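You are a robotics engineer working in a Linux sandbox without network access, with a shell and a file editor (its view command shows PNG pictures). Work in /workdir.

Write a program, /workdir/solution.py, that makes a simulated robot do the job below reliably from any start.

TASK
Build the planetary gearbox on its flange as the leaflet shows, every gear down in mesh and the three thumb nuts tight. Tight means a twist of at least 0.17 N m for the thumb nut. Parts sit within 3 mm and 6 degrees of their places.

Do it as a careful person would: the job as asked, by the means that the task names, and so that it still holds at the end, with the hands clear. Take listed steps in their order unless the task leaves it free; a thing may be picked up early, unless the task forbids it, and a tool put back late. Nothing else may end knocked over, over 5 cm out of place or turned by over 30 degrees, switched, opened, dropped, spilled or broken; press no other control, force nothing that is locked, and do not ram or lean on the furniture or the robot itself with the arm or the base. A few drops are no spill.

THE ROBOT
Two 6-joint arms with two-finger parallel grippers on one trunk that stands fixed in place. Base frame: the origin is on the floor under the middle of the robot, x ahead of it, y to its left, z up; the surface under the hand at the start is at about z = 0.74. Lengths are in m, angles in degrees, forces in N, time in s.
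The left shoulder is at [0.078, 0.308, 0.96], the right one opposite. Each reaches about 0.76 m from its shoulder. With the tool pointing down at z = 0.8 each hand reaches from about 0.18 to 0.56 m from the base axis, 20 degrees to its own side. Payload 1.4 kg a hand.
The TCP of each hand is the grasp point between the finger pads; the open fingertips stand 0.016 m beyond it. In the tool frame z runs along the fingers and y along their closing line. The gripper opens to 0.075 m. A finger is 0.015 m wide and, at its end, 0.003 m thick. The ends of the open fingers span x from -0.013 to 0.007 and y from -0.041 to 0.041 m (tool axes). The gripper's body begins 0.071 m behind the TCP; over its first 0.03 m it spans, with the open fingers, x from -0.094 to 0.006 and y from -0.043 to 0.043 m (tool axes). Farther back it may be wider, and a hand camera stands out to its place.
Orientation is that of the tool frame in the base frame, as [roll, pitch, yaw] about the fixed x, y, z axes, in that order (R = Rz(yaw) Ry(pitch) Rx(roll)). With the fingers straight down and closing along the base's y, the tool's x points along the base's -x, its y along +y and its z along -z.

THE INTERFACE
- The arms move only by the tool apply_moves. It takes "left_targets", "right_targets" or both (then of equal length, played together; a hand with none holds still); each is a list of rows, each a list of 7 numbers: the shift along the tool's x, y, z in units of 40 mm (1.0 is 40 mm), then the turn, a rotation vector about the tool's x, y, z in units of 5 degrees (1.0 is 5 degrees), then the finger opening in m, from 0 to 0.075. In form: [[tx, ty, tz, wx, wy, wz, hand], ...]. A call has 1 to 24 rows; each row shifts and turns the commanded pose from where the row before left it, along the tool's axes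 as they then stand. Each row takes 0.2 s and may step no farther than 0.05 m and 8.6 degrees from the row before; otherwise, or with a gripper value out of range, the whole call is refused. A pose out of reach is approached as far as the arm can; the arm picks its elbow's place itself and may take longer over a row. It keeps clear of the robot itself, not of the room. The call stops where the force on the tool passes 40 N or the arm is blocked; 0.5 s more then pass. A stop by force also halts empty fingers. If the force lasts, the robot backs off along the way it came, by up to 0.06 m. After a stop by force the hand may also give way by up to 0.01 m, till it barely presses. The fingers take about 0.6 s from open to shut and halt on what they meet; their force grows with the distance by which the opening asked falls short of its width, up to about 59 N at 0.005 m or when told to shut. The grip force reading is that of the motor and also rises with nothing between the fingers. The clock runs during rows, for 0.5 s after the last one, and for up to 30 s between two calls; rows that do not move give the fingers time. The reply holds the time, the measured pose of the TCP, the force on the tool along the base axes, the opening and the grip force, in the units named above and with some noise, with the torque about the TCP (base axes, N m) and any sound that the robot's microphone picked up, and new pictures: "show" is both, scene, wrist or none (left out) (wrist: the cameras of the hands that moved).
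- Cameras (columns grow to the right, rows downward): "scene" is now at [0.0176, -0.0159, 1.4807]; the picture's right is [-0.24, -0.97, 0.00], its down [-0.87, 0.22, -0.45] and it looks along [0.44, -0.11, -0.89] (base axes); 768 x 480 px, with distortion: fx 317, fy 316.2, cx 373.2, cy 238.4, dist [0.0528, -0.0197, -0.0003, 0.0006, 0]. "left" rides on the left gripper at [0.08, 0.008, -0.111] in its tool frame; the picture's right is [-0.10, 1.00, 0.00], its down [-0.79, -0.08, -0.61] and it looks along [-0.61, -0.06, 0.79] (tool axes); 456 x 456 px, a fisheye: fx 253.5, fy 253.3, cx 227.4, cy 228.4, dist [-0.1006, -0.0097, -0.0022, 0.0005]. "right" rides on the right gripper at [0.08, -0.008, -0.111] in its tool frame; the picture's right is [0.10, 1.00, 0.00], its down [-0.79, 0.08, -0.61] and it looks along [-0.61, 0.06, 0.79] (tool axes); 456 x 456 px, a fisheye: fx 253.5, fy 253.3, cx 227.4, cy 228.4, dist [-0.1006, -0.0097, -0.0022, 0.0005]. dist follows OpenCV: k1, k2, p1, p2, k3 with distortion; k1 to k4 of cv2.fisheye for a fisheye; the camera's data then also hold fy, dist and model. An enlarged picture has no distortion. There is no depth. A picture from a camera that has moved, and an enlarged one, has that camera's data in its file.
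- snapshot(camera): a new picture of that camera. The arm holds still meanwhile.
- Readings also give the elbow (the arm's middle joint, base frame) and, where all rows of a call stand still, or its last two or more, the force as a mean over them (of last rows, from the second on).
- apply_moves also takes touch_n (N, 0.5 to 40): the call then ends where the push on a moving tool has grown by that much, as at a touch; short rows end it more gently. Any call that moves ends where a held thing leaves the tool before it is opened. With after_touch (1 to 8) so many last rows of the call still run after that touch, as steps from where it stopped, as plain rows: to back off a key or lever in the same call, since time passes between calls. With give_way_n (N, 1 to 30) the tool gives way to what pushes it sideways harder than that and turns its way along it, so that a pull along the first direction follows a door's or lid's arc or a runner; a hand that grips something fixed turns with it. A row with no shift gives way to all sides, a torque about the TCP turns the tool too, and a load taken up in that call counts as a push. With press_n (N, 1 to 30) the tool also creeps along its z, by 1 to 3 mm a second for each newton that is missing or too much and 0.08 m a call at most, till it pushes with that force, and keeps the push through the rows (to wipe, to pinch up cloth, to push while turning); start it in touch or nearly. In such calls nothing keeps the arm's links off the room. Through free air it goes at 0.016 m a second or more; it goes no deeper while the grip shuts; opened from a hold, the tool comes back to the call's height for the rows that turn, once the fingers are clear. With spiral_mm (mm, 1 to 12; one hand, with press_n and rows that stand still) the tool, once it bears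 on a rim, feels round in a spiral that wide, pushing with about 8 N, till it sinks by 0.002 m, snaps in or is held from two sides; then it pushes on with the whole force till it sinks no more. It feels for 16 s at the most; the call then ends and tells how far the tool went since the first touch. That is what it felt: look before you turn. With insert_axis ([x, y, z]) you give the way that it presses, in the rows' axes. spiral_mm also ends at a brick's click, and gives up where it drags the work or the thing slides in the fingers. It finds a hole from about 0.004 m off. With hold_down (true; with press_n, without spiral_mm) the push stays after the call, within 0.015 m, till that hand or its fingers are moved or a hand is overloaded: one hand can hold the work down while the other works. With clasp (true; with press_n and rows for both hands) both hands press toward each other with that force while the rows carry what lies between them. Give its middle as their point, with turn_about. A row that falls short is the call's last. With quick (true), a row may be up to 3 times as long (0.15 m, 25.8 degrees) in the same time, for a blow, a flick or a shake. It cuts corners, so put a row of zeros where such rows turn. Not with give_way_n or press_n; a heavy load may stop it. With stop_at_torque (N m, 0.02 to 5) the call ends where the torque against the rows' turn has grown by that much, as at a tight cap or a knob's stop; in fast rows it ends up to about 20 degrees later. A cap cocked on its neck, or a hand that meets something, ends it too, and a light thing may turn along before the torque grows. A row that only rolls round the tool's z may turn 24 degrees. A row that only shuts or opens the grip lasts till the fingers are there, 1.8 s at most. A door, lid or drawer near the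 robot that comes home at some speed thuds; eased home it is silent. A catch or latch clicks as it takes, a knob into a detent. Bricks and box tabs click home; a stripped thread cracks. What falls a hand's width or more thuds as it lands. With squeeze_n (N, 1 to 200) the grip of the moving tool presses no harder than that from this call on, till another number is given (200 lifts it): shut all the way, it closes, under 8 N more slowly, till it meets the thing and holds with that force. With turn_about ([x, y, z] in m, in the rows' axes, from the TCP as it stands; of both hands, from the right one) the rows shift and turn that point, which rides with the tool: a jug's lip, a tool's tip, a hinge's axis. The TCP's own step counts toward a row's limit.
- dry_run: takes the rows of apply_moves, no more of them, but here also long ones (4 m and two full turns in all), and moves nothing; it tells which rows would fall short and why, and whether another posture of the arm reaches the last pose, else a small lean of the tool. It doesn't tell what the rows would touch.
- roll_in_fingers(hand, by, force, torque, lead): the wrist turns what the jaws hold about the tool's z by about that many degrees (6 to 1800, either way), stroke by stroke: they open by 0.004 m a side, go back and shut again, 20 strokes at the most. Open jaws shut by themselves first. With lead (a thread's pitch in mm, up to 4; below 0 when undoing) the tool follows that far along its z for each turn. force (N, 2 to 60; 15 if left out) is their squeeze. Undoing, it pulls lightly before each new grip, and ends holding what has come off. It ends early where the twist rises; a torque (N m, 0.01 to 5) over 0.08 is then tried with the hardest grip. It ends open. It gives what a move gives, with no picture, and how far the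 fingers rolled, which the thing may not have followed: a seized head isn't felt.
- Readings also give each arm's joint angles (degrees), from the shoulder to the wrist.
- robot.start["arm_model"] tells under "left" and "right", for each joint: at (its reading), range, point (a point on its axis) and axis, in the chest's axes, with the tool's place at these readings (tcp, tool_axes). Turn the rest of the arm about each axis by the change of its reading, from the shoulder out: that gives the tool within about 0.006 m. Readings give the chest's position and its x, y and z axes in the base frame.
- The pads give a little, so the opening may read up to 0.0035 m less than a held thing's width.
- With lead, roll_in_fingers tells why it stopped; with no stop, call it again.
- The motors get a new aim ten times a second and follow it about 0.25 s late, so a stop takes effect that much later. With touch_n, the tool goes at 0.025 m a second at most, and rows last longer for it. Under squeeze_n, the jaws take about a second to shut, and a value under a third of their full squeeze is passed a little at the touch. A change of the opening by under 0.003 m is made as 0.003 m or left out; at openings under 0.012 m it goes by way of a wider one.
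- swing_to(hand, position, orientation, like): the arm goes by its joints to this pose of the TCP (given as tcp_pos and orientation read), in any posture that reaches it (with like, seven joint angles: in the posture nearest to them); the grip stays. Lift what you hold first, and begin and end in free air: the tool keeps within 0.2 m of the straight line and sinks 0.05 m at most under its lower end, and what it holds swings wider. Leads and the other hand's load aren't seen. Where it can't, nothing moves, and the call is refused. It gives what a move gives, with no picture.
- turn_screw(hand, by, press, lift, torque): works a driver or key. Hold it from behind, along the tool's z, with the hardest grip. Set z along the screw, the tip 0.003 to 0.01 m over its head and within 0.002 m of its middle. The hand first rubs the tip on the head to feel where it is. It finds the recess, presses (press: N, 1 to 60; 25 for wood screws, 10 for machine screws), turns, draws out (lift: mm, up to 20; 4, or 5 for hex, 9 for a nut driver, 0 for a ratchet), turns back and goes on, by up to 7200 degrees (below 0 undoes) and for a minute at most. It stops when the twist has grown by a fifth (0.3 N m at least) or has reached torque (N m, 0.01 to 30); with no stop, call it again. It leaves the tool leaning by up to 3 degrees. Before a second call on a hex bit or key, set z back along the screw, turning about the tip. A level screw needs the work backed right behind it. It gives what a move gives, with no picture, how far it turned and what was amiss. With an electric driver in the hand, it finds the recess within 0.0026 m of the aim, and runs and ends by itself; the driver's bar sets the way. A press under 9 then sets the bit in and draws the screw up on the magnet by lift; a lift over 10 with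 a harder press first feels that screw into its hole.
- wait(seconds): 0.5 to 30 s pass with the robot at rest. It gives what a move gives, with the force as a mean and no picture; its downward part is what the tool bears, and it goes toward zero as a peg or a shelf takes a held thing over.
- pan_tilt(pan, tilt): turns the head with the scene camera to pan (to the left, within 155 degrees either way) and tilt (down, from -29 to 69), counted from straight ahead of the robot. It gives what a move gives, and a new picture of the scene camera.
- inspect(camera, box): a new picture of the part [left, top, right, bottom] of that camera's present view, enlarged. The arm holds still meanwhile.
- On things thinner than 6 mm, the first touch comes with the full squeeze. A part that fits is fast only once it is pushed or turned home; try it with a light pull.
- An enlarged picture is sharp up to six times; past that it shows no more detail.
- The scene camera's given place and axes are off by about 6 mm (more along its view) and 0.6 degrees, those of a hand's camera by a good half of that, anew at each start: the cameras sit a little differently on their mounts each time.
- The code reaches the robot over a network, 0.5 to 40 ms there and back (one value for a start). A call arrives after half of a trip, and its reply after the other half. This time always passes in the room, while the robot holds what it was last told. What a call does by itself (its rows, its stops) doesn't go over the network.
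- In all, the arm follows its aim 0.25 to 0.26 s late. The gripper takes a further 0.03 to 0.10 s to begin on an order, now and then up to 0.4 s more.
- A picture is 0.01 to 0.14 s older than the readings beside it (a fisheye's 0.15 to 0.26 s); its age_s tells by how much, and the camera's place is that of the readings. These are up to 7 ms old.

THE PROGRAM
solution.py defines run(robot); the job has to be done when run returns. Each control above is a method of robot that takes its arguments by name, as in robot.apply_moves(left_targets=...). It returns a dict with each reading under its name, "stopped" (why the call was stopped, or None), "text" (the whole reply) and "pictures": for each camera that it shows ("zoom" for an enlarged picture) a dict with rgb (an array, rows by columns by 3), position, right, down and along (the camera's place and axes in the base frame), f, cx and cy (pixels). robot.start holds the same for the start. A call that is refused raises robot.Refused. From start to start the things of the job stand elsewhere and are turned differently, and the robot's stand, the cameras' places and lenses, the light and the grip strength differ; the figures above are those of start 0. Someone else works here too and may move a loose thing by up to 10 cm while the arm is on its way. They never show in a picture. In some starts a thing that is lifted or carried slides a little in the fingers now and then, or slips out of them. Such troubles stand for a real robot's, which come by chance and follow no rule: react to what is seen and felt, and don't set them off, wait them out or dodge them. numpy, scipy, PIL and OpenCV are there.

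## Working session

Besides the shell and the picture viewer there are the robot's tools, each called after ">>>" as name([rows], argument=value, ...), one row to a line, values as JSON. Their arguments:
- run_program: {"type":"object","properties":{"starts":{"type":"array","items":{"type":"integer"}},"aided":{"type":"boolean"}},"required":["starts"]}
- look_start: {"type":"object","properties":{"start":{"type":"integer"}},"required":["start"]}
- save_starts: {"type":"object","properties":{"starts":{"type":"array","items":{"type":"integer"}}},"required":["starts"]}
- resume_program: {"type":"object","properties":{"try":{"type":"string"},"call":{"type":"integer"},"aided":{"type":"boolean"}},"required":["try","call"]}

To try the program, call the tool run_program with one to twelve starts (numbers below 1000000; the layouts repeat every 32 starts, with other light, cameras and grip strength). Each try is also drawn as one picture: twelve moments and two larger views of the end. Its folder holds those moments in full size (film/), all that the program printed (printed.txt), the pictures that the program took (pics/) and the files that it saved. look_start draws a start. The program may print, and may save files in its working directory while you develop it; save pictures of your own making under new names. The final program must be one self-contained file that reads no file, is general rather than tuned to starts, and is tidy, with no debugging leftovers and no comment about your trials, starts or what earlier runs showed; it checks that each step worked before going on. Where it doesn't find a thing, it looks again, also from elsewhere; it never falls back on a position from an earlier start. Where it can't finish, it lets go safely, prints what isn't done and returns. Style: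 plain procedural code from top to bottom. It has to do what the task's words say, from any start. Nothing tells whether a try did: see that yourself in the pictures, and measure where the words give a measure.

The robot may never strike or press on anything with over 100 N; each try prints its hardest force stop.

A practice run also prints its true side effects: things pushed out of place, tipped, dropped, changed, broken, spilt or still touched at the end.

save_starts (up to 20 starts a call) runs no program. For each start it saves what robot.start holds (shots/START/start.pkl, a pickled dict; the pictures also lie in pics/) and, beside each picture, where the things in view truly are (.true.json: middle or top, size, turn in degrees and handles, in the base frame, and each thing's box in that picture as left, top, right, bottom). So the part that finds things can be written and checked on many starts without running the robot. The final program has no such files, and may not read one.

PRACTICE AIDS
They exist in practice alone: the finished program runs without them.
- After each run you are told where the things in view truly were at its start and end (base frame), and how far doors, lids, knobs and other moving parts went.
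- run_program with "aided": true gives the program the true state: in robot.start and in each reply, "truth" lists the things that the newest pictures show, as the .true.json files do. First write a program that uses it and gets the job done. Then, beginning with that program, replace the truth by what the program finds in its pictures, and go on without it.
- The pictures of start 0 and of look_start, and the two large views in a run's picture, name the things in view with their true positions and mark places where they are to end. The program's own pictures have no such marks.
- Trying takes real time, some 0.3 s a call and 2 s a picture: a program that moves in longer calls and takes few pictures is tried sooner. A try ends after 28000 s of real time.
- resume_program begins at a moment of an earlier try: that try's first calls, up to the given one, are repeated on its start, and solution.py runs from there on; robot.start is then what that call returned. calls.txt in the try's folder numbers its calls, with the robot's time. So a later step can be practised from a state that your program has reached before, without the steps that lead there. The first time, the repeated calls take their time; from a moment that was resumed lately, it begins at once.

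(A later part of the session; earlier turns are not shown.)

```bash
cd /workdir && cat src/00_head.py src/05_dbg.py src/10_geom.py src/20_arm.py
```

```text
"""Builds the planetary gearbox of the leaflet on its flange."""
import functools

import cv2
import numpy as np
from scipy.spatial import ConvexHull
from scipy.spatial.transform import Rotation
#DBGFILE
import pickle, time, traceback
LOG = []
TXT = []
CUR = {"tag": "", "pic": 0, "truth": None}


def trace(*a):
    t = max([x.get("t", 0) for x in arms.values()] + [0])
    TXT.append("%6.1f p%-3d " % (t, CUR["pic"]) + " ".join(
        np.array2string(x, precision=2, suppress_small=True, max_line_width=300) if isinstance(x, np.ndarray)
        else "%.2f" % x if isinstance(x, float) else str(x) for x in a))


def trace_move(arm, piece, reply):
    LOG.append(dict(kind="move", tag=CUR["tag"], hand=arm["hand"], t=reply["t"], path=np.array(piece), q=arm["q"].copy(), width=arm["width"], grip=arm["grip"],
                    force=arm["force"], moment=arm["moment"], stopped=reply["stopped"]))
    extra = [k for k in reply if "sound" in k or "heard" in k]
    if reply["stopped"] or extra:
        trace("STOP/SOUND", arm["hand"], reply["stopped"], [(k, reply[k]) for k in extra])


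def trace_picture(camera, reply, **more):
    CUR["pic"] += 1
    CUR["truth"] = reply.get("truth")
    LOG.append(dict(kind="pic", tag=CUR["tag"], camera=camera, n=CUR["pic"], truth=reply.get("truth"),
                    q={h: a["q"].copy() for h, a in arms.items()}, aim={h: a["aim"].copy() for h, a in arms.items()}, errors={h: a["errors"].copy() for h, a in arms.items()}, mount={h: a["mount"] for h, a in arms.items()}, tool={h: tool_now(a) for h, a in arms.items()}, width={h: a["width"] for h, a in arms.items()}, **more))


def trace_end(robot):
    pickle.dump(dict(log=LOG, start={k: v for k, v in robot.start.items()}), open("log.pkl", "wb"))
    open("log.txt", "w").write("\n".join(TXT) + "\n")


SC = np.array([1, 1, 1, np.pi / 180, np.pi / 180, np.pi / 180])


def trace_fit(view, group, T, others, support, note=""):
    P, D = visible_edges(view, group, T, others)
    kinds = lambda items: [s.get("kind") for s, *_ in items]
    LOG.append(dict(kind="fit", tag=CUR["tag"], n=view.get("number"), pixels=project(view, apply(T, P)).astype(np.float32), support=support, note=note, T=T, pose=view["pose"],
                    group=list(zip(kinds(group), [p for _, p in group])), others=list(zip(kinds(others), [p for _, p in others])),
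                    blockers=list(zip(kinds(view["blockers"]), [b[1] for b in view["blockers"]]))))


class Counting:
    def __init__(self, robot):
        self.robot, self.calls, self.start, self.Refused = robot, 0, robot.start, robot.Refused

    def __getattr__(self, name):
        def call(**options):
            self.calls += 1
            return getattr(self.robot, name)(**options)
        return call


def checkpoint(robot):
    state = dict(arms={h: {k: v for k, v in a.items() if k != "robot"} for h, a in arms.items()}, things=things, scene=scene, work=work)
    for a in state["arms"].values():
        a["lens"] = dict(a["lens"], image=np.zeros((456, 456, 0)))
    pickle.dump(state, open("state_%04d.pkl" % robot.calls, "wb"))
    trace("CHECKPOINT", robot.calls, "built", len(stack()))
    trace_end(robot)


def restore(robot, blob):
    import base64, zlib
    state = pickle.loads(zlib.decompress(base64.b64decode(blob)))
    arms.update({h: dict(a, robot=robot) for h, a in state["arms"].items()})
    things[:] = state["things"]
    scene.update(state["scene"])
    work.update(state["work"])


# ---------------------------------------------------------------- geometry (mm and radians)

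DEG = np.pi / 180
UP = np.array([0.0, 0.0, 1.0])


def turn(vector):
    return cv2.Rodrigues(np.asarray(vector, float))[0]


def turn_vector(R):
    return Rotation.from_matrix(R).as_rotvec()


def frame(p=(0, 0, 0), R=np.eye(3)):
    T = np.eye(4)
    T[:3, :3], T[:3, 3] = R, p
    return T


def upright(x=0.0, y=0.0, z=0.0, yaw=0.0):
    return frame((x, y, z), turn((0, 0, yaw)))


def inverse(T):
    return frame(-T[:3, :3].T @ T[:3, 3], T[:3, :3].T)


def apply(T, P):
    return np.asarray(P, float) @ T[:3, :3].T + T[:3, 3]


def shifted(T, d):
    return frame(T[:3, 3] + d, T[:3, :3])


def nudged(T, d):
    """T shifted by d[:3] and turned about its own origin by d[3:], both in the outer frame's axes."""
    return frame(T[:3, 3] + d[:3], turn(d[3:]) @ T[:3, :3])


def difference(A, B):
    """The nudge that takes B to A."""
    return np.r_[A[:3, 3] - B[:3, 3], turn_vector(A[:3, :3] @ B[:3, :3].T)]


def yaw_of(T):
    return np.arctan2(T[1, 0] - T[0, 1], T[0, 0] + T[1, 1])


def tilt_of(T):
    return np.arccos(np.clip(T[2, 2], -1, 1))


def wrap(angle, period=2 * np.pi):
    return (angle + period / 2) % period - period / 2


def polar(radius, angle, z=0.0):
    return np.array([radius * np.cos(angle), radius * np.sin(angle), z])


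def norm(v):
    return np.linalg.norm(v, axis=-1)


def unit(v):
    return v / np.maximum(norm(v), 1e-12)[..., None]


# ---------------------------------------------------------------- the arms: where they are

HANDS = ("left", "right")
JOINTS = [0, 1, 3, 4, 5, 6]
POINTING_DOWN = np.diag([-1.0, 1.0, -1.0])
OPEN = 75.0
TABLE = 740.0
# The share of a motor's lag behind its aim by which the link in turn lags behind the motor's reading.
GIVE = np.array([0.3, 0.05, 0.04, 0.09, 0.14, 0.12])
# How far an aim must lead each joint to overcome its friction, upward and downward.
PLAY = np.array([[0.45, 1.2, 0.85, 0.85, 0.72, 0.8], [-0.45, -1.45, -1.2, -0.72, -0.72, -0.8]]) * DEG
STIFFNESS = np.array([80, 80, 80, 8, 8, 8]) * 1000.0  # N mm per radian
# What each arm learns from its pictures: six joint offsets, five sags, a shift of its foot, and a landmark's x, y, yaw.
USUAL_ERRORS = np.r_[np.zeros(6), np.array([0.2, 0.9, 0.2, 1.4, 1.2]) * DEG, np.zeros(6)]
ERROR_SPREAD = np.r_[np.array([1.2, 1.5, 1.5, 2, 2, 2, 0.4, 0.5, 0.5, 0.7, 0.7]) * DEG, 8, 8, 1.5, 3, 3, 5 * DEG]
arms = {}


def set_up_arm(robot, hand):
    start = robot.start
    model = start["arm_model"][hand]
    chest = np.array(start["chest position"]) * 1000
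    tool = frame(np.array(model["tcp"]) * 1000 + chest, Rotation.from_matrix(np.array(model["tool_axes"]).T).as_matrix())
    arm = {"hand": hand, "side": 1 if hand == "left" else -1, "robot": robot, "tool": tool, "sent": tool,
           "at": np.array(model["at"])[JOINTS] * DEG, "limits": np.array(model["range"])[JOINTS] * DEG,
           "points": np.array(model["point"])[JOINTS] * 1000 + chest, "axes": unit(np.array(model["axis"])[JOINTS]),
           "grip": OPEN, "lens": make_view(start["pictures"][hand]), "play": PLAY.copy(), "held": None, "parked": False, "calibrated": False,
           "errors": USUAL_ERRORS.copy(), "doubt": np.diag(ERROR_SPREAD ** 2), "landmark": None}
    arm["aim"] = arm["at"].copy()
    arm["mount"] = arm["given mount"] = inverse(tool) @ arm["lens"]["given"]
    arms[hand] = arm
    take_readings(arm, start)


def chain(arm, q):
    """The tool's pose at the joint angles q, with each joint's point and axis."""
    R, p, points, axes = np.eye(3), np.zeros(3), [], []
    for point, axis, angle in zip(arm["points"], arm["axes"], q - arm["at"]):
        points.append(R @ point + p)
        axes.append(R @ axis)
        R = R @ turn(axis * angle)
        p = points[-1] - R @ point
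    return frame(p, R) @ arm["tool"], np.array(points), np.array(axes)


def read_pose(arm, q):
    return chain(arm, q)[0]


def jacobian(arm, q, p=None):
    """How a frame at p (the TCP if left out) that rides with the tool moves with each joint."""
    T, points, axes = chain(arm, q)
    return np.vstack([np.cross(axes, (T[:3, 3] if p is None else p) - points).T, axes.T])


def error_terms(arm, q):
    """How each offset and each sag bends the joints at q."""
    T, points, axes = chain(arm, q)
    hand, loaded = apply(T, [-30, 0, -110]), [1, 1, 2, 3, 4]
    terms = np.eye(6, 11)
    terms[loaded, range(6, 11)] = np.cross(np.array([hand, points[2], hand, hand, hand]) - points[loaded], axes[loaded])[:, 2] / 300
    return terms


def true_pose(arm, q):
    return shifted(read_pose(arm, q + error_terms(arm, q) @ arm["errors"][:11]), arm["errors"][11:14])


def tool_now(arm):
    return true_pose(arm, arm["now"])


def joints_for(arm, T, q):
    """Joint readings near q at which the tool truly is at T, or None where it can't get there with room to spare."""
    scale = np.array([1, 1, 1, 200, 200, 200.0])
    for _ in range(25):
        miss = difference(T, true_pose(arm, q)) * scale
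        if norm(miss) < 0.03:
            return q if within_limits(arm, q) else None
        J = jacobian(arm, q) * scale[:, None]
        step = np.linalg.solve(J.T @ J + 20 * np.eye(6), J.T @ miss)
        q = q + step * min(1, 0.5 / np.abs(step).max())
    return None


def reachable(arm, T):
    """As joints_for, from the posture that the arm usually has there."""
    way, side = bearing(arm, T[:3, 3]), arm["side"]
    return joints_for(arm, T, np.array([-side * way, 45 * DEG, 75 * DEG, 50 * DEG, 90 * DEG, side * wrap(heading_of(T) - way)]))


def within_limits(arm, q, spare=2.5 * DEG):
    return bool((q > arm["limits"][:, 0] + spare).all() and (q < arm["limits"][:, 1] - spare).all() and q[2] > 26 * DEG)


def take_readings(arm, reply):
    """The joint readings are rounded coarsely, so they are sharpened with the reading of the tool's pose."""
    hand = arm["hand"]
    q = np.array(reply[hand + "_joint angles"])[JOINTS] * DEG
    T = frame(np.array(reply[hand + "_tcp_pos"]) * 1000, Rotation.from_euler("xyz", reply[hand + "_orientation"], degrees=True).as_matrix())
    weight = np.array([10, 10, 10, 2000, 2000, 2000])
    J = np.vstack([jacobian(arm, q) * weight[:, None], 2000 * np.eye(6)])
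    arm["q"] = q + np.linalg.lstsq(J, np.r_[difference(T, read_pose(arm, q)) * weight, np.zeros(6)], rcond=None)[0]
    arm["now"] = arm["q"] - GIVE * (arm["aim"] - arm["q"]).clip(-6 * DEG, 6 * DEG)
    LOG.append(dict(kind="read", hand=hand, q=q, T=T))  #DBG
    arm["width"] = reply[hand + "_width"] * 1000
    arm["squeeze"] = reply[hand + "_finger_force"]
    arm["force"] = np.array(reply.get(hand + "_mean force", reply[hand + "_wrist_force"]))  #DBG
    arm["moment"] = np.array(reply[hand + "_moment"])
    arm["t"] = reply["t"]  #DBG


def tool_pose(p, yaw, lean=0.0):
    """The tool pointing down at p, its camera looking toward yaw, its tips swung forward by lean."""
    return frame(p, turn((0, 0, yaw)) @ turn((0, -lean, 0)) @ POINTING_DOWN)


def heading_of(T):
    return np.arctan2(-T[0, 1], T[1, 1])


def bearing(arm, p):
    return np.arctan2(p[1] - arm["points"][0][1], p[0] - arm["points"][0][0])


def distance_from(arm, p):
    return norm(p[..., :2] - arm["points"][0][:2])


def out_from(arm, radius, angle, z):
    return arm["points"][0] * [1, 1, 0] + polar(radius, angle, z)


# ---------------------------------------------------------------- the arms: moving them against their friction

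def send(arm, aims, grip=None, **options):
    """Plays joint aims as rows. Returns why the robot stopped, or None."""
    arm["grip"] = arm["grip"] if grip is None else float(np.clip(grip, 0, OPEN))
    path = [arm["aim"]]
    for q in aims:
        d, last = difference(read_pose(arm, q), read_pose(arm, path[-1])), path[-1]
        count = int(max(norm(d[:3]) / 45, norm(d[3:]) / (8 * DEG))) + 1
        path += [last + (q - last) * k / count for k in range(1, count + 1)]
    for first in range(1, len(path), 24):
        rows, piece = [], path[first:first + 24]
        for q in piece:
            T = read_pose(arm, q)
            step = inverse(arm["sent"]) @ T
            rows.append([*map(float, step[:3, 3] / 40), *map(float, turn_vector(step[:3, :3]) / (5 * DEG)), arm["grip"] / 1000])
            arm["sent"] = T
        reply = arm["robot"].apply_moves(**{arm["hand"] + "_targets": rows}, **options)
        arm["aim"] = piece[-1].copy()
        take_readings(arm, reply)
        trace_move(arm, piece, reply)  #DBG
        if reply["stopped"]:
            regain_aim(arm)
            return reply["stopped"]
    return None


def regain_aim(arm):
    """After a call that moved the aim by itself, sets it to where the arm stands."""
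    arm["aim"] = arm["q"].copy()
    arm["sent"] = read_pose(arm, arm["aim"])
    angles = Rotation.from_matrix(arm["sent"][:3, :3]).as_euler("xyz", degrees=True)
    reply = arm["robot"].swing_to(hand=arm["hand"], position=(arm["sent"][:3, 3] / 1000).tolist(), orientation=angles.tolist(),
                                  like=np.insert(arm["aim"] / DEG, 2, 0).tolist())
    take_readings(arm, reply)


def resting_aim(arm, q):
    return q + arm["play"].mean(0)


def leading_aim(arm, q, way):
    return q + np.where(way > 0, arm["play"][0], np.where(way < 0, arm["play"][1], arm["play"].mean(0)))


def relax(arm, rows=2, grip=None):
    """Sets the aim to the middle of each joint's play, where the joints neither creep nor push."""
    return send(arm, [resting_aim(arm, arm["now"])] * rows, grip)


def drive(arm, path, grip=None, hold=2, free=True, press=0.0):
    """Follows a path of joint angles, with the aim leading each joint by its play. In free air it learns that play.

    With press it also bears down with so many newtons."""
    marks, way, ways = arm["now"].copy(), np.zeros(6), []
    for q in path:
        moved = np.where(way * (q - marks) > 0, way, np.sign(q - marks) * (np.abs(q - marks) > 0.15 * DEG))
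        marks, way = np.where(moved != 0, q, marks), np.where(moved != 0, moved, way)
        ways.append(way)
    begin = arm["now"]
    loaded = lambda q: q - press * jacobian(arm, q)[2] / STIFFNESS
    aims = [leading_aim(arm, loaded(q), w) for q, w in zip(path, ways[1:] + ways[-1:])]
    stopped = send(arm, [resting_aim(arm, loaded(begin)) / 2 + leading_aim(arm, loaded(begin), ways[0]) / 2] + aims + aims[-1:] * hold, grip)
    if free and hold and not stopped:
        recent = (path[-1] - ([begin] + path)[-min(4, len(path) + 1)]) * way > 0.5 * DEG
        for joint in np.flatnonzero(recent):
            side = int(way[joint] < 0)
            lag = np.clip(arm["aim"][joint] - arm["now"][joint], *np.sort(PLAY[side, joint] * np.array([-0.2, 2.0])))
            arm["play"][side, joint] += 0.3 * (lag - arm["play"][side, joint])
    return stopped


def eased(count):
    """Shares of a way that begins and ends gently, for about so many full steps."""
    speeds = np.minimum(np.minimum(np.arange(1, count + 3), np.arange(count + 2, 0, -1)), 3.0)
    return np.cumsum(speeds) / speeds.sum()


def straight_path(arm, A, B, q, step=12.0):
    """Joint angles that take the tool straight from A to B, or None."""
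    d, path = difference(B, A), []
    for share in eased(int(max(norm(d[:3]) / step, norm(d[3:]) / (5 * DEG)))):
        q = joints_for(arm, nudged(A, d * share), q)
        if q is None:
            return None
        path.append(q)
    return path


def joint_path(arm, a, b):
    d = difference(read_pose(arm, b), read_pose(arm, a))
    count = max(norm(d[:3]) / 35, norm(d[3:]) / (6.5 * DEG), np.abs(b - a).max() / (8 * DEG))
    return [a + (b - a) * share for share in eased(int(count))]


def go_straight(arm, T, step=12.0, grip=None, hold=2, free=True):
    """Returns whether the tool could go the whole way."""
    path = straight_path(arm, tool_now(arm), T, arm["now"], step)
    return path is not None and not drive(arm, path, grip, hold, free)


SMALL_STEP_NOISE = np.array([0.1, 0.28, 0.28, 0.1, 0.06, 0.06]) * DEG
CHOICES = [np.array([k >> j & 1 for j in range(6)], bool) for k in range(64)]


def trim_joints(arm, change):
    """Small changes are made by a short kick of the aim, larger ones by a step."""
    kick = (np.abs(change) < 0.45 * DEG) & (SMALL_STEP_NOISE < 0.2 * DEG)
    rest = resting_aim(arm, arm["now"] + change)
    step = leading_aim(arm, arm["now"] + change, change)
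    kicked = rest + np.sign(change) * np.array([0.8, 0, 0, 1.1, 0.95, 1.05]) * DEG + change * [1.1, 0, 0, 1.6, 1.8, 1.7]
    steps = [np.where(kick, rest, step)] * (0 if (kick | (change == 0)).all() else 3)
    send(arm, steps + [np.where(kick, kicked, step), rest, rest])


def settle(arm, T, point, allowed, last_joint=None):
    """Trims the joints till a point of the tool is where T puts it, within the allowed shifts and turns.

    What last_joint would have to do for that is left for later. Returns how many trims it took."""
    for trims in range(8):
        here, there = tool_now(arm) @ frame(point), T @ frame(point)
        miss = difference(there, here) / allowed
        J = jacobian(arm, arm["now"], here[:3, 3]) / allowed[:, None]
        if last_joint is not None:
            across = np.eye(6) - np.outer(unit(J[:, last_joint]), unit(J[:, last_joint]))
            miss, J = across @ miss, across @ J
        options = []
        for chosen in CHOICES:
            if last_joint is None or not chosen[last_joint]:
                change = np.zeros(6)
                change[chosen] = np.linalg.lstsq(J[:, chosen], miss, rcond=None)[0]
                noise = (SMALL_STEP_NOISE + 0.12 * np.abs(change).clip(0, DEG)) * chosen * norm(J.T)
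                options.append((norm(miss - J @ change) ** 2 + 0.7 * norm(noise) ** 2, change))
        change = min(options, key=lambda option: option[0])[1]
        if norm(miss) < 1 or not change.any():
            break
        before = arm["now"]  #DBG
        trim_joints(arm, change)
        LOG.append(dict(kind="trim", want=change, got=arm["now"] - before, hand=arm["hand"], tag=CUR["tag"]))  #DBG
    trace("   settled", trims, miss * allowed / SC)  #DBG
    return trims
```

```bash
cd /workdir && cat src/30_shapes.py src/35_parts.py
```

```text
# ---------------------------------------------------------------- shapes: edges to look for, and solids that hide them

def shape():
    return {"points": [], "tangents": [], "walls": [], "tubes": [], "hulls": [], "bulk": []}


def add_circle(s, radius, z, at=(0, 0), span=(0, 2 * np.pi)):
    count = int(np.clip(radius * 7, 24, 150) * (span[1] - span[0]) / (2 * np.pi)) + 1
    a = span[0] + (np.arange(count) + 0.5) / count * (span[1] - span[0])
    s["points"].append(np.c_[at[0] + radius * np.cos(a), at[1] + radius * np.sin(a), np.full(count, z)])
    s["tangents"].append(np.c_[-np.sin(a), np.cos(a), np.zeros(count)])


def add_line(s, corners, pitch=1.2):
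    corners = np.array(corners, float)
    for a, b in zip(corners, corners[1:]):
        count = max(1, int(norm(b - a) / pitch))
        s["points"].append(a + np.outer((np.arange(count) + 0.5) / count, b - a))
        s["tangents"].append(np.tile(unit(b - a), (count, 1)))


def add_tube(s, radius, low, high, at=(0, 0), bore=0.0, wall=True):
    s["tubes"].append((at[0], at[1], bore, radius, low, high))
    if wall:
        s["walls"].append((at[0], at[1], radius, low, high))
        s["bulk"].append((at[0], at[1], radius, low, high))


def add_hull(s, corners):
    planes = np.unique(np.round(ConvexHull(corners).equations, 4), axis=0)
    middle = np.mean(corners, axis=0)
    s["hulls"].append((planes, middle, norm(np.array(corners) - middle).max()))


def finished(s):
    """Joins the edges up, and spreads points over the bulk's walls for keeping clear of it."""
    skin = [[x, y, 0] + polar(radius, a, z) for x, y, radius, low, high in s["bulk"]
            for a in np.linspace(0, 2 * np.pi, max(6, int(radius * 1.5)) if radius else 1, endpoint=False)
            for z in np.linspace(low, high, int(np.ceil((high - low) / 6)) + 1)]
    return dict(s, points=np.vstack(s["points"]), tangents=np.vstack(s["tangents"]), skin=np.array(skin))


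def outline(s, eye):
    """Points and tangents of a shape's edges, with the outlines of its round walls as seen from eye."""
    points, tangents = [s["points"]], [s["tangents"]]
    for x, y, radius, low, high in s["walls"]:
        away = np.hypot(eye[0] - x, eye[1] - y)
        if away > radius * 1.05:
            z = np.arange(low + 0.6, high - 0.4, 1.0 if high - low < 35 else 2.0)
            for side in (-1, 1):
                a = np.arctan2(eye[1] - y, eye[0] - x) + side * np.arccos(radius / away)
                points.append(np.outer(z, UP) + [x, y, 0] + polar(radius, a))
                tangents.append(np.tile(UP, (len(z), 1)))
    return np.vstack(points), np.vstack(tangents)


def within_radius(P, D, x, y, radius):
    """Where the rays P + t D enter and leave an upright cylinder."""
    ox, oy = P[:, 0] - x, P[:, 1] - y
    a = D[:, 0] ** 2 + D[:, 1] ** 2 + 1e-12
    b = ox * D[:, 0] + oy * D[:, 1]
    square = b * b - a * (ox * ox + oy * oy - radius * radius)
    root = np.sqrt(np.maximum(square, 0))
    return (-b - root) / a, (-b + root) / a


def hidden_by(s, P, eye, grow=-0.12):
    """Which of the points P the shape, grown by so much, hides from eye (all in the shape's frame)."""
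    D = eye - P
    rise = np.where(np.abs(D[:, 2]) < 1e-9, 1e-9, D[:, 2])
    hidden = np.zeros(len(P), bool)
    for x, y, bore, radius, low, high in s["tubes"]:
        t0, t1 = (low - grow - P[:, 2]) / rise, (high + grow - P[:, 2]) / rise
        enter, leave = within_radius(P, D, x, y, radius + grow)
        enter = np.maximum(np.maximum(enter, np.minimum(t0, t1)), 0)
        leave = np.minimum(np.minimum(leave, np.maximum(t0, t1)), 1)
        hit = leave > enter
        if bore > 0:
            first, last = within_radius(P, D, x, y, bore - grow)
            hit &= (enter < first) | (leave > last)
        hidden |= hit
    ray = unit(D)
    for planes, middle, size in s["hulls"]:
        to = middle - P
        near = np.flatnonzero(~hidden & ((to * to).sum(1) - (to * ray).sum(1) ** 2 < (size + max(grow, 0)) ** 2))
        if len(near):
            depth = P[near] @ planes[:, :3].T + planes[:, 3] - grow
            rate = D[near] @ planes[:, :3].T
            t = -depth / np.where(np.abs(rate) < 1e-9, 1e-9, rate)
            enter = np.where(rate < 0, t, 0).max(1).clip(0)
            hidden[near] = np.where(rate >= 0, t, 1).min(1).clip(None, 1) > enter
    return hidden


FINGER = np.array([  # height along the tool, back edge, front edge, inner face, outer face
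    [16, -2.2, 6.5, 0, 2.4], [11, -8.1, 6.55, 0, 3.56], [6, -12.6, 6.6, 0, 4.37], [0, -17.9, 6.65, 0.07, 5.42],
    [-8, -25.1, 6.7, 0.57, 6.73], [-14, -30.4, 6.75, 0.92, 8.06], [-24, -39.3, 6.85, 1.5, 12.25],
    [-36, -50, 6.95, 2.17, 17.13], [-52, -72, 7, 3, 24], [-64, -94, 7, 3, 25]])


@functools.lru_cache(maxsize=None)
def gripper_shape(width):
    s = shape()
    for side in (1, -1):
        corners = np.array([[(x, side * (width / 2 + y), z) for x in (back, front) for y in (inner, outer)]
                            for z, back, front, inner, outer in FINGER])
        for k in (0, 2, 3):
            add_line(s, corners[:8, k], 0.8)
        add_line(s, [(5.8, side * (width / 2 + y), 16) for y in (0.5, 2.0)], 0.25)
        for first, last in ((0, 3), (3, 5), (5, 7), (7, 9)):
            add_hull(s, corners[first:last + 1].reshape(-1, 3))
    add_hull(s, [(x, y, z) for x in (-94, 8) for y in (-48, 48) for z in (-62, -100)])
    return finished(s)


# ---------------------------------------------------------------- the parts, each in a frame at the middle of its underside

THIRDS = np.array([0, 120, 240]) * DEG
STUD_RADIUS, STUD_TOP, PIN_RADIUS, STAGE_HEIGHT = 49.0, 103.0, 24.0, 26.0


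def add_disc(s, radius, low, high, bore=0.0):
    add_tube(s, radius, low, high, bore=bore)
    add_circle(s, radius, low)
    add_circle(s, radius, high)


def add_pin(s, radius, low, high, chamfer, at=(0, 0)):
    add_tube(s, radius, low, high - 1.3 * chamfer, at)
    add_tube(s, radius - chamfer, high - 1.3 * chamfer, high, at, wall=False)
    add_circle(s, radius - chamfer, high, at)
    add_circle(s, radius, low, at)
    s["bulk"].append((at[0], at[1], radius - chamfer, high - 1, high))


def add_gear(s, high, bore=0.0):
    """Twelve teeth with pointed ends."""
    add_tube(s, 9.7, 0, high, bore=bore, wall=False)
    s["bulk"].append((0, 0, 13.5, 0, high))
    flank = [(9.2, -1.65), (11, -1.65), (13.5, -0.4), (13.5, 0.4), (11, 1.65), (9.2, 1.65)]
    end = [(9.2, -0.8), (12.8, 0), (9.2, 0.8)]
    for a in np.arange(12) * 30 * DEG:
        T = upright(yaw=a)
        add_hull(s, apply(T, [(x, y, z) for x, y in flank for z in (2, high - 2)] + [(x, y, z) for x, y in end for z in (0, high)]))
        add_line(s, apply(T, [(9.9, -0.95, high), (13.25, 0, high), (9.9, 0.95, high)]))
        add_line(s, apply(T, [(13.5, 0, 3), (13.5, 0, high - 3)]), 4.0)
        add_circle(s, 9.75, high, span=(a + 7 * DEG, a + 23 * DEG))


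def add_lugged_wall(s, high, solid):
    s["walls"].append((0, 0, 44, 0, high))
    s["bulk"].append((0, 0, 44, 0, high))
    for a in THIRDS:
        at, T = polar(STUD_RADIUS, a), upright(yaw=a)
        for z in (0, high):
            add_circle(s, 8, z, at, (a - 80 * DEG, a + 80 * DEG))
            add_circle(s, 44, z, span=(a + 11.8 * DEG, a + 108.2 * DEG))
            for side in (1, -1):
                add_line(s, apply(T, [(50.4, side * 7.88, z), (43.1, side * 9, z)]))
        add_circle(s, 2.82, high, at)
        s["bulk"].append((at[0], at[1], 8.5, 0, high))
        if solid:
            add_tube(s, 8, 0, high, at, bore=2.8)
            add_hull(s, apply(T, [(x, side * y, z) for x, y in ((43.1, 9), (46.2, 8)) for side in (1, -1) for z in (0, high)]))


def part_shape(kind):
    s = dict(shape(), kind=kind)
    if kind == "flange":
        add_disc(s, 60, 0, 20, bore=14.9)
        add_tube(s, 15, 0, 9.8, bore=10, wall=False)
        for radius, z in ((15.2, 20), (10.05, 9.8)):
            add_circle(s, radius, z)
        for a in THIRDS:
            add_pin(s, 2.5, 20, STUD_TOP, 1.0, polar(STUD_RADIUS, a))
    if kind == "bush":
        add_disc(s, 18.9, 9.6, 17.6, bore=8.3)
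        add_tube(s, 14.6, 0, 9.6, bore=8.3)
        add_circle(s, 9.55, 17.6)
        add_circle(s, 14.6, 0.8)
    if kind in ("blue", "orange"):
        low = 22 if kind == "blue" else 16
        add_disc(s, 28.87, low, low + 8)
        for a in THIRDS:
            add_pin(s, 4, low + 8, low + 24, 1.45, polar(PIN_RADIUS, a))
        add_tube(s, 7.9, 0, low) if kind == "blue" else add_gear(s, low)
    if kind == "ring":
        add_lugged_wall(s, 26, True)
        add_tube(s, 44, 0, 26, bore=38.4, wall=False)
        add_tube(s, 43, 14, 24, bore=35.5, wall=False)
        s["bulk"].append((0, 0, 34.5, 14, 26))
        for a in np.arange(5, 360, 10) * DEG:
            add_line(s, apply(upright(yaw=a), [(38.2, -0.8, 26), (34.8, 0, 26), (38.2, 0.8, 26)]), 1.4)
            add_circle(s, 38.35, 26, span=(a + 2.5 * DEG, a + 7.5 * DEG))
    if kind == "cover":
        add_lugged_wall(s, 15, False)
        add_disc(s, 13, 15, 27, bore=5.4)
        add_circle(s, 5.44, 27)
    if kind in ("planet", "planet's hub"):
        add_circle(s, 5.08, 18)
        add_circle(s, 4.1, 17.05)
    if kind == "planet":
        add_gear(s, 18, 4.1)
    if kind == "planet's hub":
        add_tube(s, 9.7, 0, 18, bore=4.1, wall=False)
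        add_circle(s, 9.75, 18)
        s["bulk"].append((0, 0, 13.5, 0, 18))
    if kind == "red":
        add_gear(s, 18)
        add_pin(s, 4.9, 18, 48, 1.6)
    if kind == "nut":
        add_disc(s, 11.8, 3.8, 12.8, bore=2.8)
        add_tube(s, 7.45, 0, 3.8)
        add_circle(s, 2.8, 12.8)
        add_circle(s, 7.45, 0)
    if kind == "stud's tip":
        add_pin(s, 2.5, -5, 0, 1.0)
    if kind == "holder":
        corners = np.array([polar(20 * 2 ** 0.5, a * DEG) for a in range(45, 406, 90)])
        for scale, z in ((1, 0), (1, 27), (0.4, 27)):
            add_line(s, corners * scale + z * UP)
        for corner in corners[:4]:
            add_line(s, [corner, corner + 27 * UP])
            s["bulk"].append((corner[0] * 0.7, corner[1] * 0.7, 8, 0, 27))
        add_hull(s, np.vstack([corners, corners + 27 * UP]))
        s["bulk"].append((0, 0, 20, 0, 27))
    if kind == "leaflet":
        add_line(s, [(0, 210, 1), (0, -210, 1), (148.5, -210, 257), (148.5, 210, 257), (0, 210, 1)], 5.0)
        s["bulk"] += [(148.5 * (1 + side * share), y, 0, 257 * (1 - share), 257 * (1 - share))
                      for y in np.linspace(-210, 210, 36) for share in np.linspace(0, 1, 25) for side in (-1, 1) if side < 0 or abs(y) > 200]
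    return finished(s)


COUNT = {"flange": 1, "bush": 1, "blue": 1, "orange": 1, "ring": 2, "planet": 6, "red": 1, "cover": 1, "nut": 3, "holder": 1, "leaflet": 1}
# The turn after which a part looks the same again; round ones have none.
PERIOD = {"flange": 120, "blue": 120, "orange": 120, "ring": 120, "cover": 120, "planet": 30, "red": 30, "holder": 90}
SHAPES = {kind: part_shape(kind) for kind in COUNT}
HUB, TIP = part_shape("planet's hub"), part_shape("stud's tip")
SIZE = {kind: norm(s["skin"][:, :2]).max() for kind, s in SHAPES.items()}
HEIGHT = {kind: s["skin"][:, 2].max() for kind, s in SHAPES.items()}
things = []


def add_thing(kind, T):
    things.append({"kind": kind, "T": T, "where": "table"})
    return things[-1]


def the(kind, where=None):
    return [thing for thing in things if thing["kind"] == kind and where in (None, thing["where"])]


def stack():
    return [thing for thing in things if thing["where"] == "stack"]


def middle_of(thing):
    return apply(thing["T"], UP * HEIGHT[thing["kind"]] / 2)


def fixed_on(thing):
    return [member for member in stack() if thing["kind"] == "flange" and member["kind"] in ("bush", "ring", "cover")]


def group_of(thing):
    """A thing's shape, for the flange also those of what is fixed on it, each with its place in the thing's frame."""
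    return [(SHAPES[member["kind"]], inverse(thing["T"]) @ member["T"]) for member in [thing] + fixed_on(thing)]


def move_thing(thing, T):
    for member in stack() if thing["kind"] == "flange" else []:
        member["T"] = T @ inverse(thing["T"]) @ member["T"]
    thing["T"] = T


def neighbours(thing):
    """The shapes and poses of what may hide a thing."""
    return [(SHAPES[other["kind"]], other["T"]) for other in things
            if other["where"] != "hand" and norm(other["T"][:2, 3] - thing["T"][:2, 3]) < 130
            and not any(other is own for own in [thing] + fixed_on(thing))]
```

```bash
cd /workdir && cat src/40_fit.py src/50_look.py
```

```text
# ---------------------------------------------------------------- fitting shapes to the edges in pictures

def project(view, P):
    """Pixels of points given in the frame in which view["pose"] is the camera's pose."""
    C = (P - view["pose"][:3, 3]) @ view["pose"][:3, :3]
    depth = np.maximum(C[..., 2], 1e-6)
    x, y = C[..., 0] / depth, C[..., 1] / depth
    d = view["dist"]
    if view["model"] == "fisheye":
        r = np.hypot(C[..., 0], C[..., 1]) + 1e-9
        a = np.arctan2(r, C[..., 2])
        scale = a * (1 + d[0] * a ** 2 + d[1] * a ** 4 + d[2] * a ** 6 + d[3] * a ** 8) / r
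        scale = np.where(a < 1.3, scale, 1e3)
        x, y = C[..., 0] * scale, C[..., 1] * scale
    elif view["model"] == "radial":
        r2 = np.minimum(x * x + y * y, 2.5)
        k = 1 + d[0] * r2 + d[1] * r2 ** 2 + d[4] * r2 ** 3
        x, y = x * k + 2 * d[2] * x * y + d[3] * (r2 + 2 * x * x), y * k + d[2] * (r2 + 2 * y * y) + 2 * d[3] * x * y
    return np.stack([view["f"] * x + view["cx"], view["fy"] * y + view["cy"]], -1)


def make_view(picture, pose=None):
    axes = Rotation.from_matrix(np.array([picture["right"], picture["down"], picture["along"]]).T).as_matrix()
    given = frame(np.array(picture["position"]) * 1000, axes)
    image = np.asarray(picture["rgb"], np.float32)
    fine = np.abs(cv2.Sobel(cv2.GaussianBlur(image, (0, 0), 0.9), cv2.CV_32F, 1, 0, ksize=1)) / 2
    return {"given": given, "pose": given if pose is None else pose, "image": image, "f": picture["f"],
            "fy": picture.get("fy", picture["f"]), "cx": picture["cx"], "cy": picture["cy"],
            "model": picture.get("model"), "dist": picture.get("dist"), "blockers": [],
            "noise": max(0.35, float(np.percentile(norm(fine), 35)))}


def in_picture(view, pixels, margin=3):
    rows, columns = view["image"].shape[:2]
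    return ((pixels[..., 0] > margin) & (pixels[..., 0] < columns - 1 - margin)
            & (pixels[..., 1] > margin) & (pixels[..., 1] < rows - 1 - margin))


def sample(image, pixels):
    grid = np.ascontiguousarray(pixels.reshape(-1, pixels.shape[-2], 2), np.float32)
    values = cv2.remap(image, grid, None, cv2.INTER_LINEAR, borderMode=cv2.BORDER_REPLICATE)
    return values.reshape(pixels.shape[:-1] + image.shape[2:])


def seen(view, P, bodies):
    """Which points are in the picture and hidden neither by the bodies nor by the view's own blockers."""
    eye = view["pose"][:3, 3]
    free = in_picture(view, project(view, P))
    for s, T, grow in [(s, T, -0.12) for s, T in bodies] + view["blockers"]:
        back = inverse(T)
        free[free] = ~hidden_by(s, apply(back, P[free]), apply(back, eye), grow)
    return free


def visible_edges(view, group, T, others=()):
    """The edges that a view shows of a rigid group of (shape, place in T), in the frame of T."""
    points, tangents = [], []
    for s, place in group:
        P, D = outline(s, apply(inverse(T @ place), view["pose"][:3, 3]))
        points.append(apply(place, P))
        tangents.append(D @ place[:3, :3].T)
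    P, D = np.vstack(points), np.vstack(tangents)
    free = seen(view, apply(T, P), [(s, T @ place) for s, place in group] + list(others))
    return P[free], D[free]


def pixels_and_normals(view, T, P, D):
    pixels = project(view, apply(T, P))
    along = unit(project(view, apply(T, P + 0.05 * D)) - pixels)
    return pixels, along[:, ::-1] * [1, -1]


def scale_at(view, p):
    """Pixels per mm."""
    return view["f"] / norm(p - view["pose"][:3, 3])


def find_edges(view, pixels, normals, reach):
    """For each model point, the offset along its normal of the likeliest edge, and that edge's strength (0 to 1)."""
    half = int(np.ceil(reach)) + 3
    steps = np.arange(-half, half + 1.0)
    line = pixels[:, None] + steps[:, None] * normals[:, None]
    sideways = (normals[:, ::-1] * [1, -1])[:, None]
    profile = sum(sample(view["image"], line + k * sideways) for k in (-2, -1, 0, 1, 2)) / 5
    slope = norm((profile[:, 3:-1] - profile[:, 1:-3]) * 0.3 + (profile[:, 4:] - profile[:, :-4]) * 0.1)
    before, here, after = slope[:, :-2], slope[:, 1:-1], slope[:, 2:]
    offset = steps[3:-3] + 0.5 * (before - after) / np.minimum(before - 2 * here + after, -1e-6)
    excess = np.maximum(here - 1.2 * view["noise"], 0)
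    strength = excess / (excess + 2.0 + view["noise"]) * ((here >= before) & (here > after))
    best = (strength * np.exp(-0.5 * (offset / (0.7 * reach)) ** 2)).argmax(1)
    rows = np.arange(len(pixels))
    return offset[rows, best].clip(-half, half), strength[rows, best]


def covariance(spread):
    return spread if np.ndim(spread) == 2 else np.diag(np.square(spread, dtype=float))


def refine(views, group, T, prior, spread, others=(), reach=1.5, slack=1e-5):
    """Pulls the pose T of a group onto the edges in the views, held by a prior pose with the given spread.

    Its size may be off by the share slack. Returns the pose, the share of its edges that are confirmed, and the pose's covariance."""
    stiffness = np.diag(np.r_[np.zeros(6), slack ** -2])
    stiffness[:6, :6] = np.linalg.inv(covariance(spread))
    support = 0.0
    for stage, fraction in enumerate((1, 1, 0.7, 0.5, 0.35, 0.25, 0.15, 0.1, 0.1)):
        if stage % 4 == 0:
            edges = [visible_edges(view, group, T, others) for view in views]
        rows, misses, strengths, widths = [], [], [], []
        for view, (P, D) in zip(views, edges):
            if len(P) == 0:
                continue
            pixels, normals = pixels_and_normals(view, T, P, D)
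            width = max(2.0, reach * fraction * scale_at(view, T[:3, 3]))
            miss, strength = find_edges(view, pixels, normals, width)
            rows.append(np.stack([((project(view, apply(nudged(T, d[:6]), P * (1 + d[6]))) - pixels) * normals).sum(1) / d.sum()
                                  for d in np.diag([0.01] * 3 + [1e-4] * 4)], 1))
            misses.append(miss)
            strengths.append(strength)
            widths.append(np.full(len(P), width))
        if sum(map(len, misses)) < 12:
            return T, 0.0, covariance(spread)
        J, miss, strength, width = map(np.concatenate, (rows, misses, strengths, widths))
        step = np.zeros(7)
        for _ in range(4):
            weight = strength / (1 + ((miss - J @ step) / (0.3 * width)) ** 2) ** 2 / (0.9 * width) ** 2
            H = J.T @ (J * weight[:, None]) + stiffness
            step = np.linalg.solve(H, J.T @ (weight * miss) + stiffness[:, :6] @ difference(prior, T))
        T = nudged(T, step[:6])
        support = np.mean(np.minimum(2 * strength, 1) * np.exp(-0.5 * ((miss - J @ step) / 0.9) ** 2))
    return T, float(support), np.linalg.inv(H)[:6, :6]


def edge_maps(view, blur):
    """For eight directions, how much each pixel looks like an edge across that direction, widened by blur pixels."""
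    key = ("maps", round(blur))
    if key not in view:
        smooth = cv2.GaussianBlur(view["image"], (0, 0), 1.0)
        gx, gy = (cv2.Sobel(smooth, cv2.CV_32F, dx, 1 - dx) / 8 for dx in (1, 0))
        xx, xy, yy = (cv2.GaussianBlur((a * b).sum(2), (0, 0), 0.8) for a, b in ((gx, gx), (gx, gy), (gy, gy)))
        maps = []
        for a in np.arange(8) * np.pi / 8:
            across = (xx + yy + np.cos(2 * a) * (xx - yy)) / 2 + np.sin(2 * a) * xy
            edge = np.sqrt(across.clip(0)) - 1.6 * np.sqrt((xx + yy - across).clip(0)) - 0.5 * view["noise"]
            edge = (edge.clip(0) / (edge.clip(0) + 1.5 + view["noise"])).astype(np.float32)
            if key[1] >= 1:
                edge = cv2.dilate(edge, cv2.getStructuringElement(cv2.MORPH_ELLIPSE, (2 * (key[1] // 2) + 1,) * 2))
                edge = cv2.GaussianBlur(edge, (0, 0), 0.5 * key[1])
            maps.append(edge)
        view[key] = np.array(maps)
    return view[key]


def sweep(views, group, poses, shifts, step, others=()):
    """Scores of the group at each of the poses, moved by each of the shifts."""
    scores = np.zeros((len(poses), len(shifts)))
    for i, U in enumerate(poses):
        count = 0
        for view in views:
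            P, D = visible_edges(view, group, U, others)
            if len(P) == 0:
                continue
            pick = np.linspace(0, len(P) - 1, min(len(P), 260)).astype(int)
            normals = pixels_and_normals(view, U, P[pick], D[pick])[1]
            way = np.round(np.arctan2(normals[:, 1], normals[:, 0]) / (np.pi / 8)).astype(int) % 8
            maps = edge_maps(view, 0.6 * step * scale_at(view, U[:3, 3]))
            for first in range(0, len(shifts), 200):
                pixels = project(view, apply(U, P[pick]) + shifts[first:first + 200, None])
                inside = in_picture(view, pixels, 0)
                pixels = (pixels * inside[..., None] + 0.5).astype(int)
                scores[i, first:first + 200] += (maps[way, pixels[..., 1], pixels[..., 0]] * inside).mean(1) * len(P)
            count += len(P)
        scores[i] /= max(count, 30)
    return scores


def disc_of_shifts(radius, step, heights=(0,)):
    line = np.arange(-np.ceil(radius / step), np.ceil(radius / step) + 1) * step
    grid = np.stack(np.meshgrid(line, line, np.array(heights, float)), -1).reshape(-1, 3)
    return grid[norm(grid[:, :2]) <= radius + 0.01]


def spun(T, reach, step):
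    """T turned about its own axis, up to reach either way."""
    count = int(reach / step + 0.5)
    return [T @ upright(yaw=k * reach / max(count, 1)) for k in range(-count, count + 1)]


def search(views, group, poses, shifts, step, spread, others=(), tries=3):
    """Sweeps round the poses, refines the best few distinct candidates and returns the best fit."""
    scores = sweep(views, group, poses, shifts, step, others)
    fits = []
    for _ in range(tries):
        i, j = np.unravel_index(scores.argmax(), scores.shape)
        if scores[i, j] <= 0:
            break
        start = shifted(poses[i], shifts[j])
        prior = shifted(start, [0, 0, -shifts[j][2]])
        fits.append(refine(views, group, start, prior, spread, others, reach=max(1.0, 1.2 * step)))
        scores[max(0, i - 1):i + 2, norm(shifts - shifts[j]) < 2.3 * step] = 0
    return max(fits, key=lambda fit: fit[1]) if fits else (poses[0], 0.0, covariance(spread))


# ---------------------------------------------------------------- looking with a hand's camera

def zoom_box(view, p, half, least):
    rows, columns = view["image"].shape[:2]
    size = np.array([columns, rows])
    reach = size / rows * np.clip(half * scale_at(view, p), least, rows / 2 - 1)
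    middle = np.clip(project(view, p), reach, size - reach)
    return [int(round(x)) for x in (*(middle - reach), *(middle + reach))]


def look(arm, p, half):
    """An enlarged picture of what lies within half of the point p."""
    hand = arm["hand"]
    box = zoom_box(dict(arm["lens"], pose=tool_now(arm) @ arm["mount"]), p, half, 38)
    reply = arm["robot"].inspect(camera=hand, box=box)
    view = make_view(reply["pictures"]["zoom"])
    trace_picture(hand, reply)  #DBG
    view["number"] = CUR["pic"]  #DBG
    return posed(arm, view)


def posed(arm, view):
    """Sets a view's pose, and what of the hand is in its way, from the arm as it stands."""
    tool = tool_now(arm)
    view["pose"] = tool @ arm["mount"]
    view["blockers"] = [(gripper_shape(round(arm["width"])), tool, 0.9)]
    if arm["held"]:
        view["blockers"].append((SHAPES[arm["held"]["kind"]], tool @ arm["hold"], 0.9))
    return view


def calibrate_mount(arm):
    """Finds how the camera sits on the hand from the outline of the fingers at two openings."""
    views, groups = [], []
    for opening in (60, 25):
        relax(arm, 6, opening)
        views.append(dict(look(arm, apply(tool_now(arm), [-8, 0, -6]), opening / 2 + 24), pose=arm["given mount"], blockers=[]))
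        groups.append([(gripper_shape(arm["width"]), np.eye(4))])
    shifts = np.stack(np.meshgrid(*[np.arange(-9, 9.1, 1.0)] * 3), -1).reshape(-1, 3)
    scores = sum(sweep([view], group, [np.eye(4)], shifts, 1.5)[0] for view, group in zip(views, groups))
    T, prior = frame(shifts[scores.argmax()]), np.eye(4)
    loose = np.array([4, 4, 4, 0.3 * DEG, 0.3 * DEG, 0.3 * DEG])
    for _ in range(2):
        first, first_support, spread = refine(views[:1], groups[0], T, prior, loose)
        T, support, _ = refine(views[1:], groups[1], first, first, spread)
    trace("mount", arm["hand"], difference(T, np.eye(4)) / SC, first_support, support)  #DBG
    arm["mount"] = inverse(T) @ arm["given mount"]
    return min(first_support, support) > 0.5


def expected_spread(arm, T):
    """How the fit of the landmark at T depends on the arm's errors, and the covariance that it is expected to have."""
    J = jacobian(arm, arm["now"], T[:3, 3])
    H = np.c_[-J @ error_terms(arm, arm["now"]), -np.eye(6)[:, :3], np.eye(6)[:, [0, 1, 5]]]
    unmodelled = J @ np.diag(np.square(np.array([0.1, 0.05, 0.05, 0.08, 0.08, 0.1]) * DEG)) @ J.T
    return H, H @ arm["doubt"] @ H.T + unmodelled + covariance([0.25, 0.25, 0.25, 0.1 * DEG, 0.1 * DEG, 0.1 * DEG])


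def set_landmark(arm, thing, shift, yaw):
    arm["landmark"] = thing
    arm["doubt"][14:], arm["doubt"][:, 14:] = 0, 0
    arm["doubt"][14:, 14:] = covariance([shift, shift, yaw])


def fit_landmark(arm, view, radius):
    """Finds the landmark, which stands on the table, in a view within radius of where it is thought to be."""
    thing = arm["landmark"]
    T, spread = thing["T"], expected_spread(arm, thing["T"])[1]
    step = np.clip(radius / 6, 1.2, max(2.0, SIZE[thing["kind"]] / 13))
    sway = 2.5 * np.sqrt(spread[2, 2])
    heights = np.arange(-int(sway / (3 * step)), int(sway / (3 * step)) + 1) * 3 * step
    turning = min(2.5 * np.sqrt(spread[5, 5]), PERIOD.get(thing["kind"], 0) / 2 * DEG)
    shifts = disc_of_shifts(radius, step, heights)
    loose = spread + covariance([radius / 2, radius / 2, 0, 0, 0, turning / 2])
    fits = [refine([view], group_of(thing), T, T, loose, neighbours(thing), 2.0),
            search([view], group_of(thing), spun(T, turning, step / SIZE[thing["kind"]]), shifts, step, loose, neighbours(thing))]
    return max(fits, key=lambda fit: fit[1])[:2]


def locate(arm, thing, radius=8.0, view=None):
    """Measures a thing on the table in a picture, and from it the arm's own errors. Returns the view, or None."""
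    if arm["landmark"] is not thing:
        set_landmark(arm, thing, 3.0, 5 * DEG)
    radius = max(radius, 2.5 * np.sqrt(np.trace(expected_spread(arm, thing["T"])[1][:2, :2])))
    view = view or look(arm, middle_of(thing), max(SIZE[thing["kind"]], HEIGHT[thing["kind"]] * 0.6) + radius)
    T, support = fit_landmark(arm, view, radius)
    if thing["kind"] not in PERIOD:
        T = T @ upright(yaw=yaw_of(inverse(T) @ thing["T"]))
    H, spread = expected_spread(arm, thing["T"])
    miss = difference(T, thing["T"])
    surprise = miss @ np.linalg.solve(spread, miss)
    trace("locate", arm["hand"], thing["kind"], "sup", support, "miss", miss / SC, "surprise", float(surprise), "radius", float(radius))  #DBG
    trace_fit(view, group_of(thing), T, neighbours(thing), support)  #DBG
    if support < LEAST_SUPPORT.get(thing["kind"], 0.55):
        return None
    if surprise > 30:
        move_thing(thing, nudged(thing["T"], miss * [1, 1, 0, 0, 0, 1]))
        set_landmark(arm, thing, 10.0, 10 * DEG)
        H, spread = expected_spread(arm, thing["T"])
    T, support, after = refine([view], group_of(thing), T, thing["T"], spread, neighbours(thing), 0.8, 0.1 / SIZE[thing["kind"]])
    gain = arm["doubt"] @ H.T @ np.linalg.inv(spread)
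    change = gain @ difference(T, thing["T"])
    arm["doubt"] += covariance(0.01 * ERROR_SPREAD) - gain @ (spread - after) @ gain.T
    arm["errors"][:14] += change[:14]
    move_thing(thing, nudged(thing["T"], np.array([change[14], change[15], 0, 0, 0, change[16]])))
    before = view["pose"]
    view["seen at"] = posed(arm, view)["pose"] @ inverse(before) @ T
    trace("   left", difference(view["seen at"], thing["T"]) / SC, "T", thing["T"][:2, 3], yaw_of(thing["T"]) / DEG)  #DBG
    return view


LEAST_SUPPORT = {"cover": 0.4, "nut": 0.42}
```

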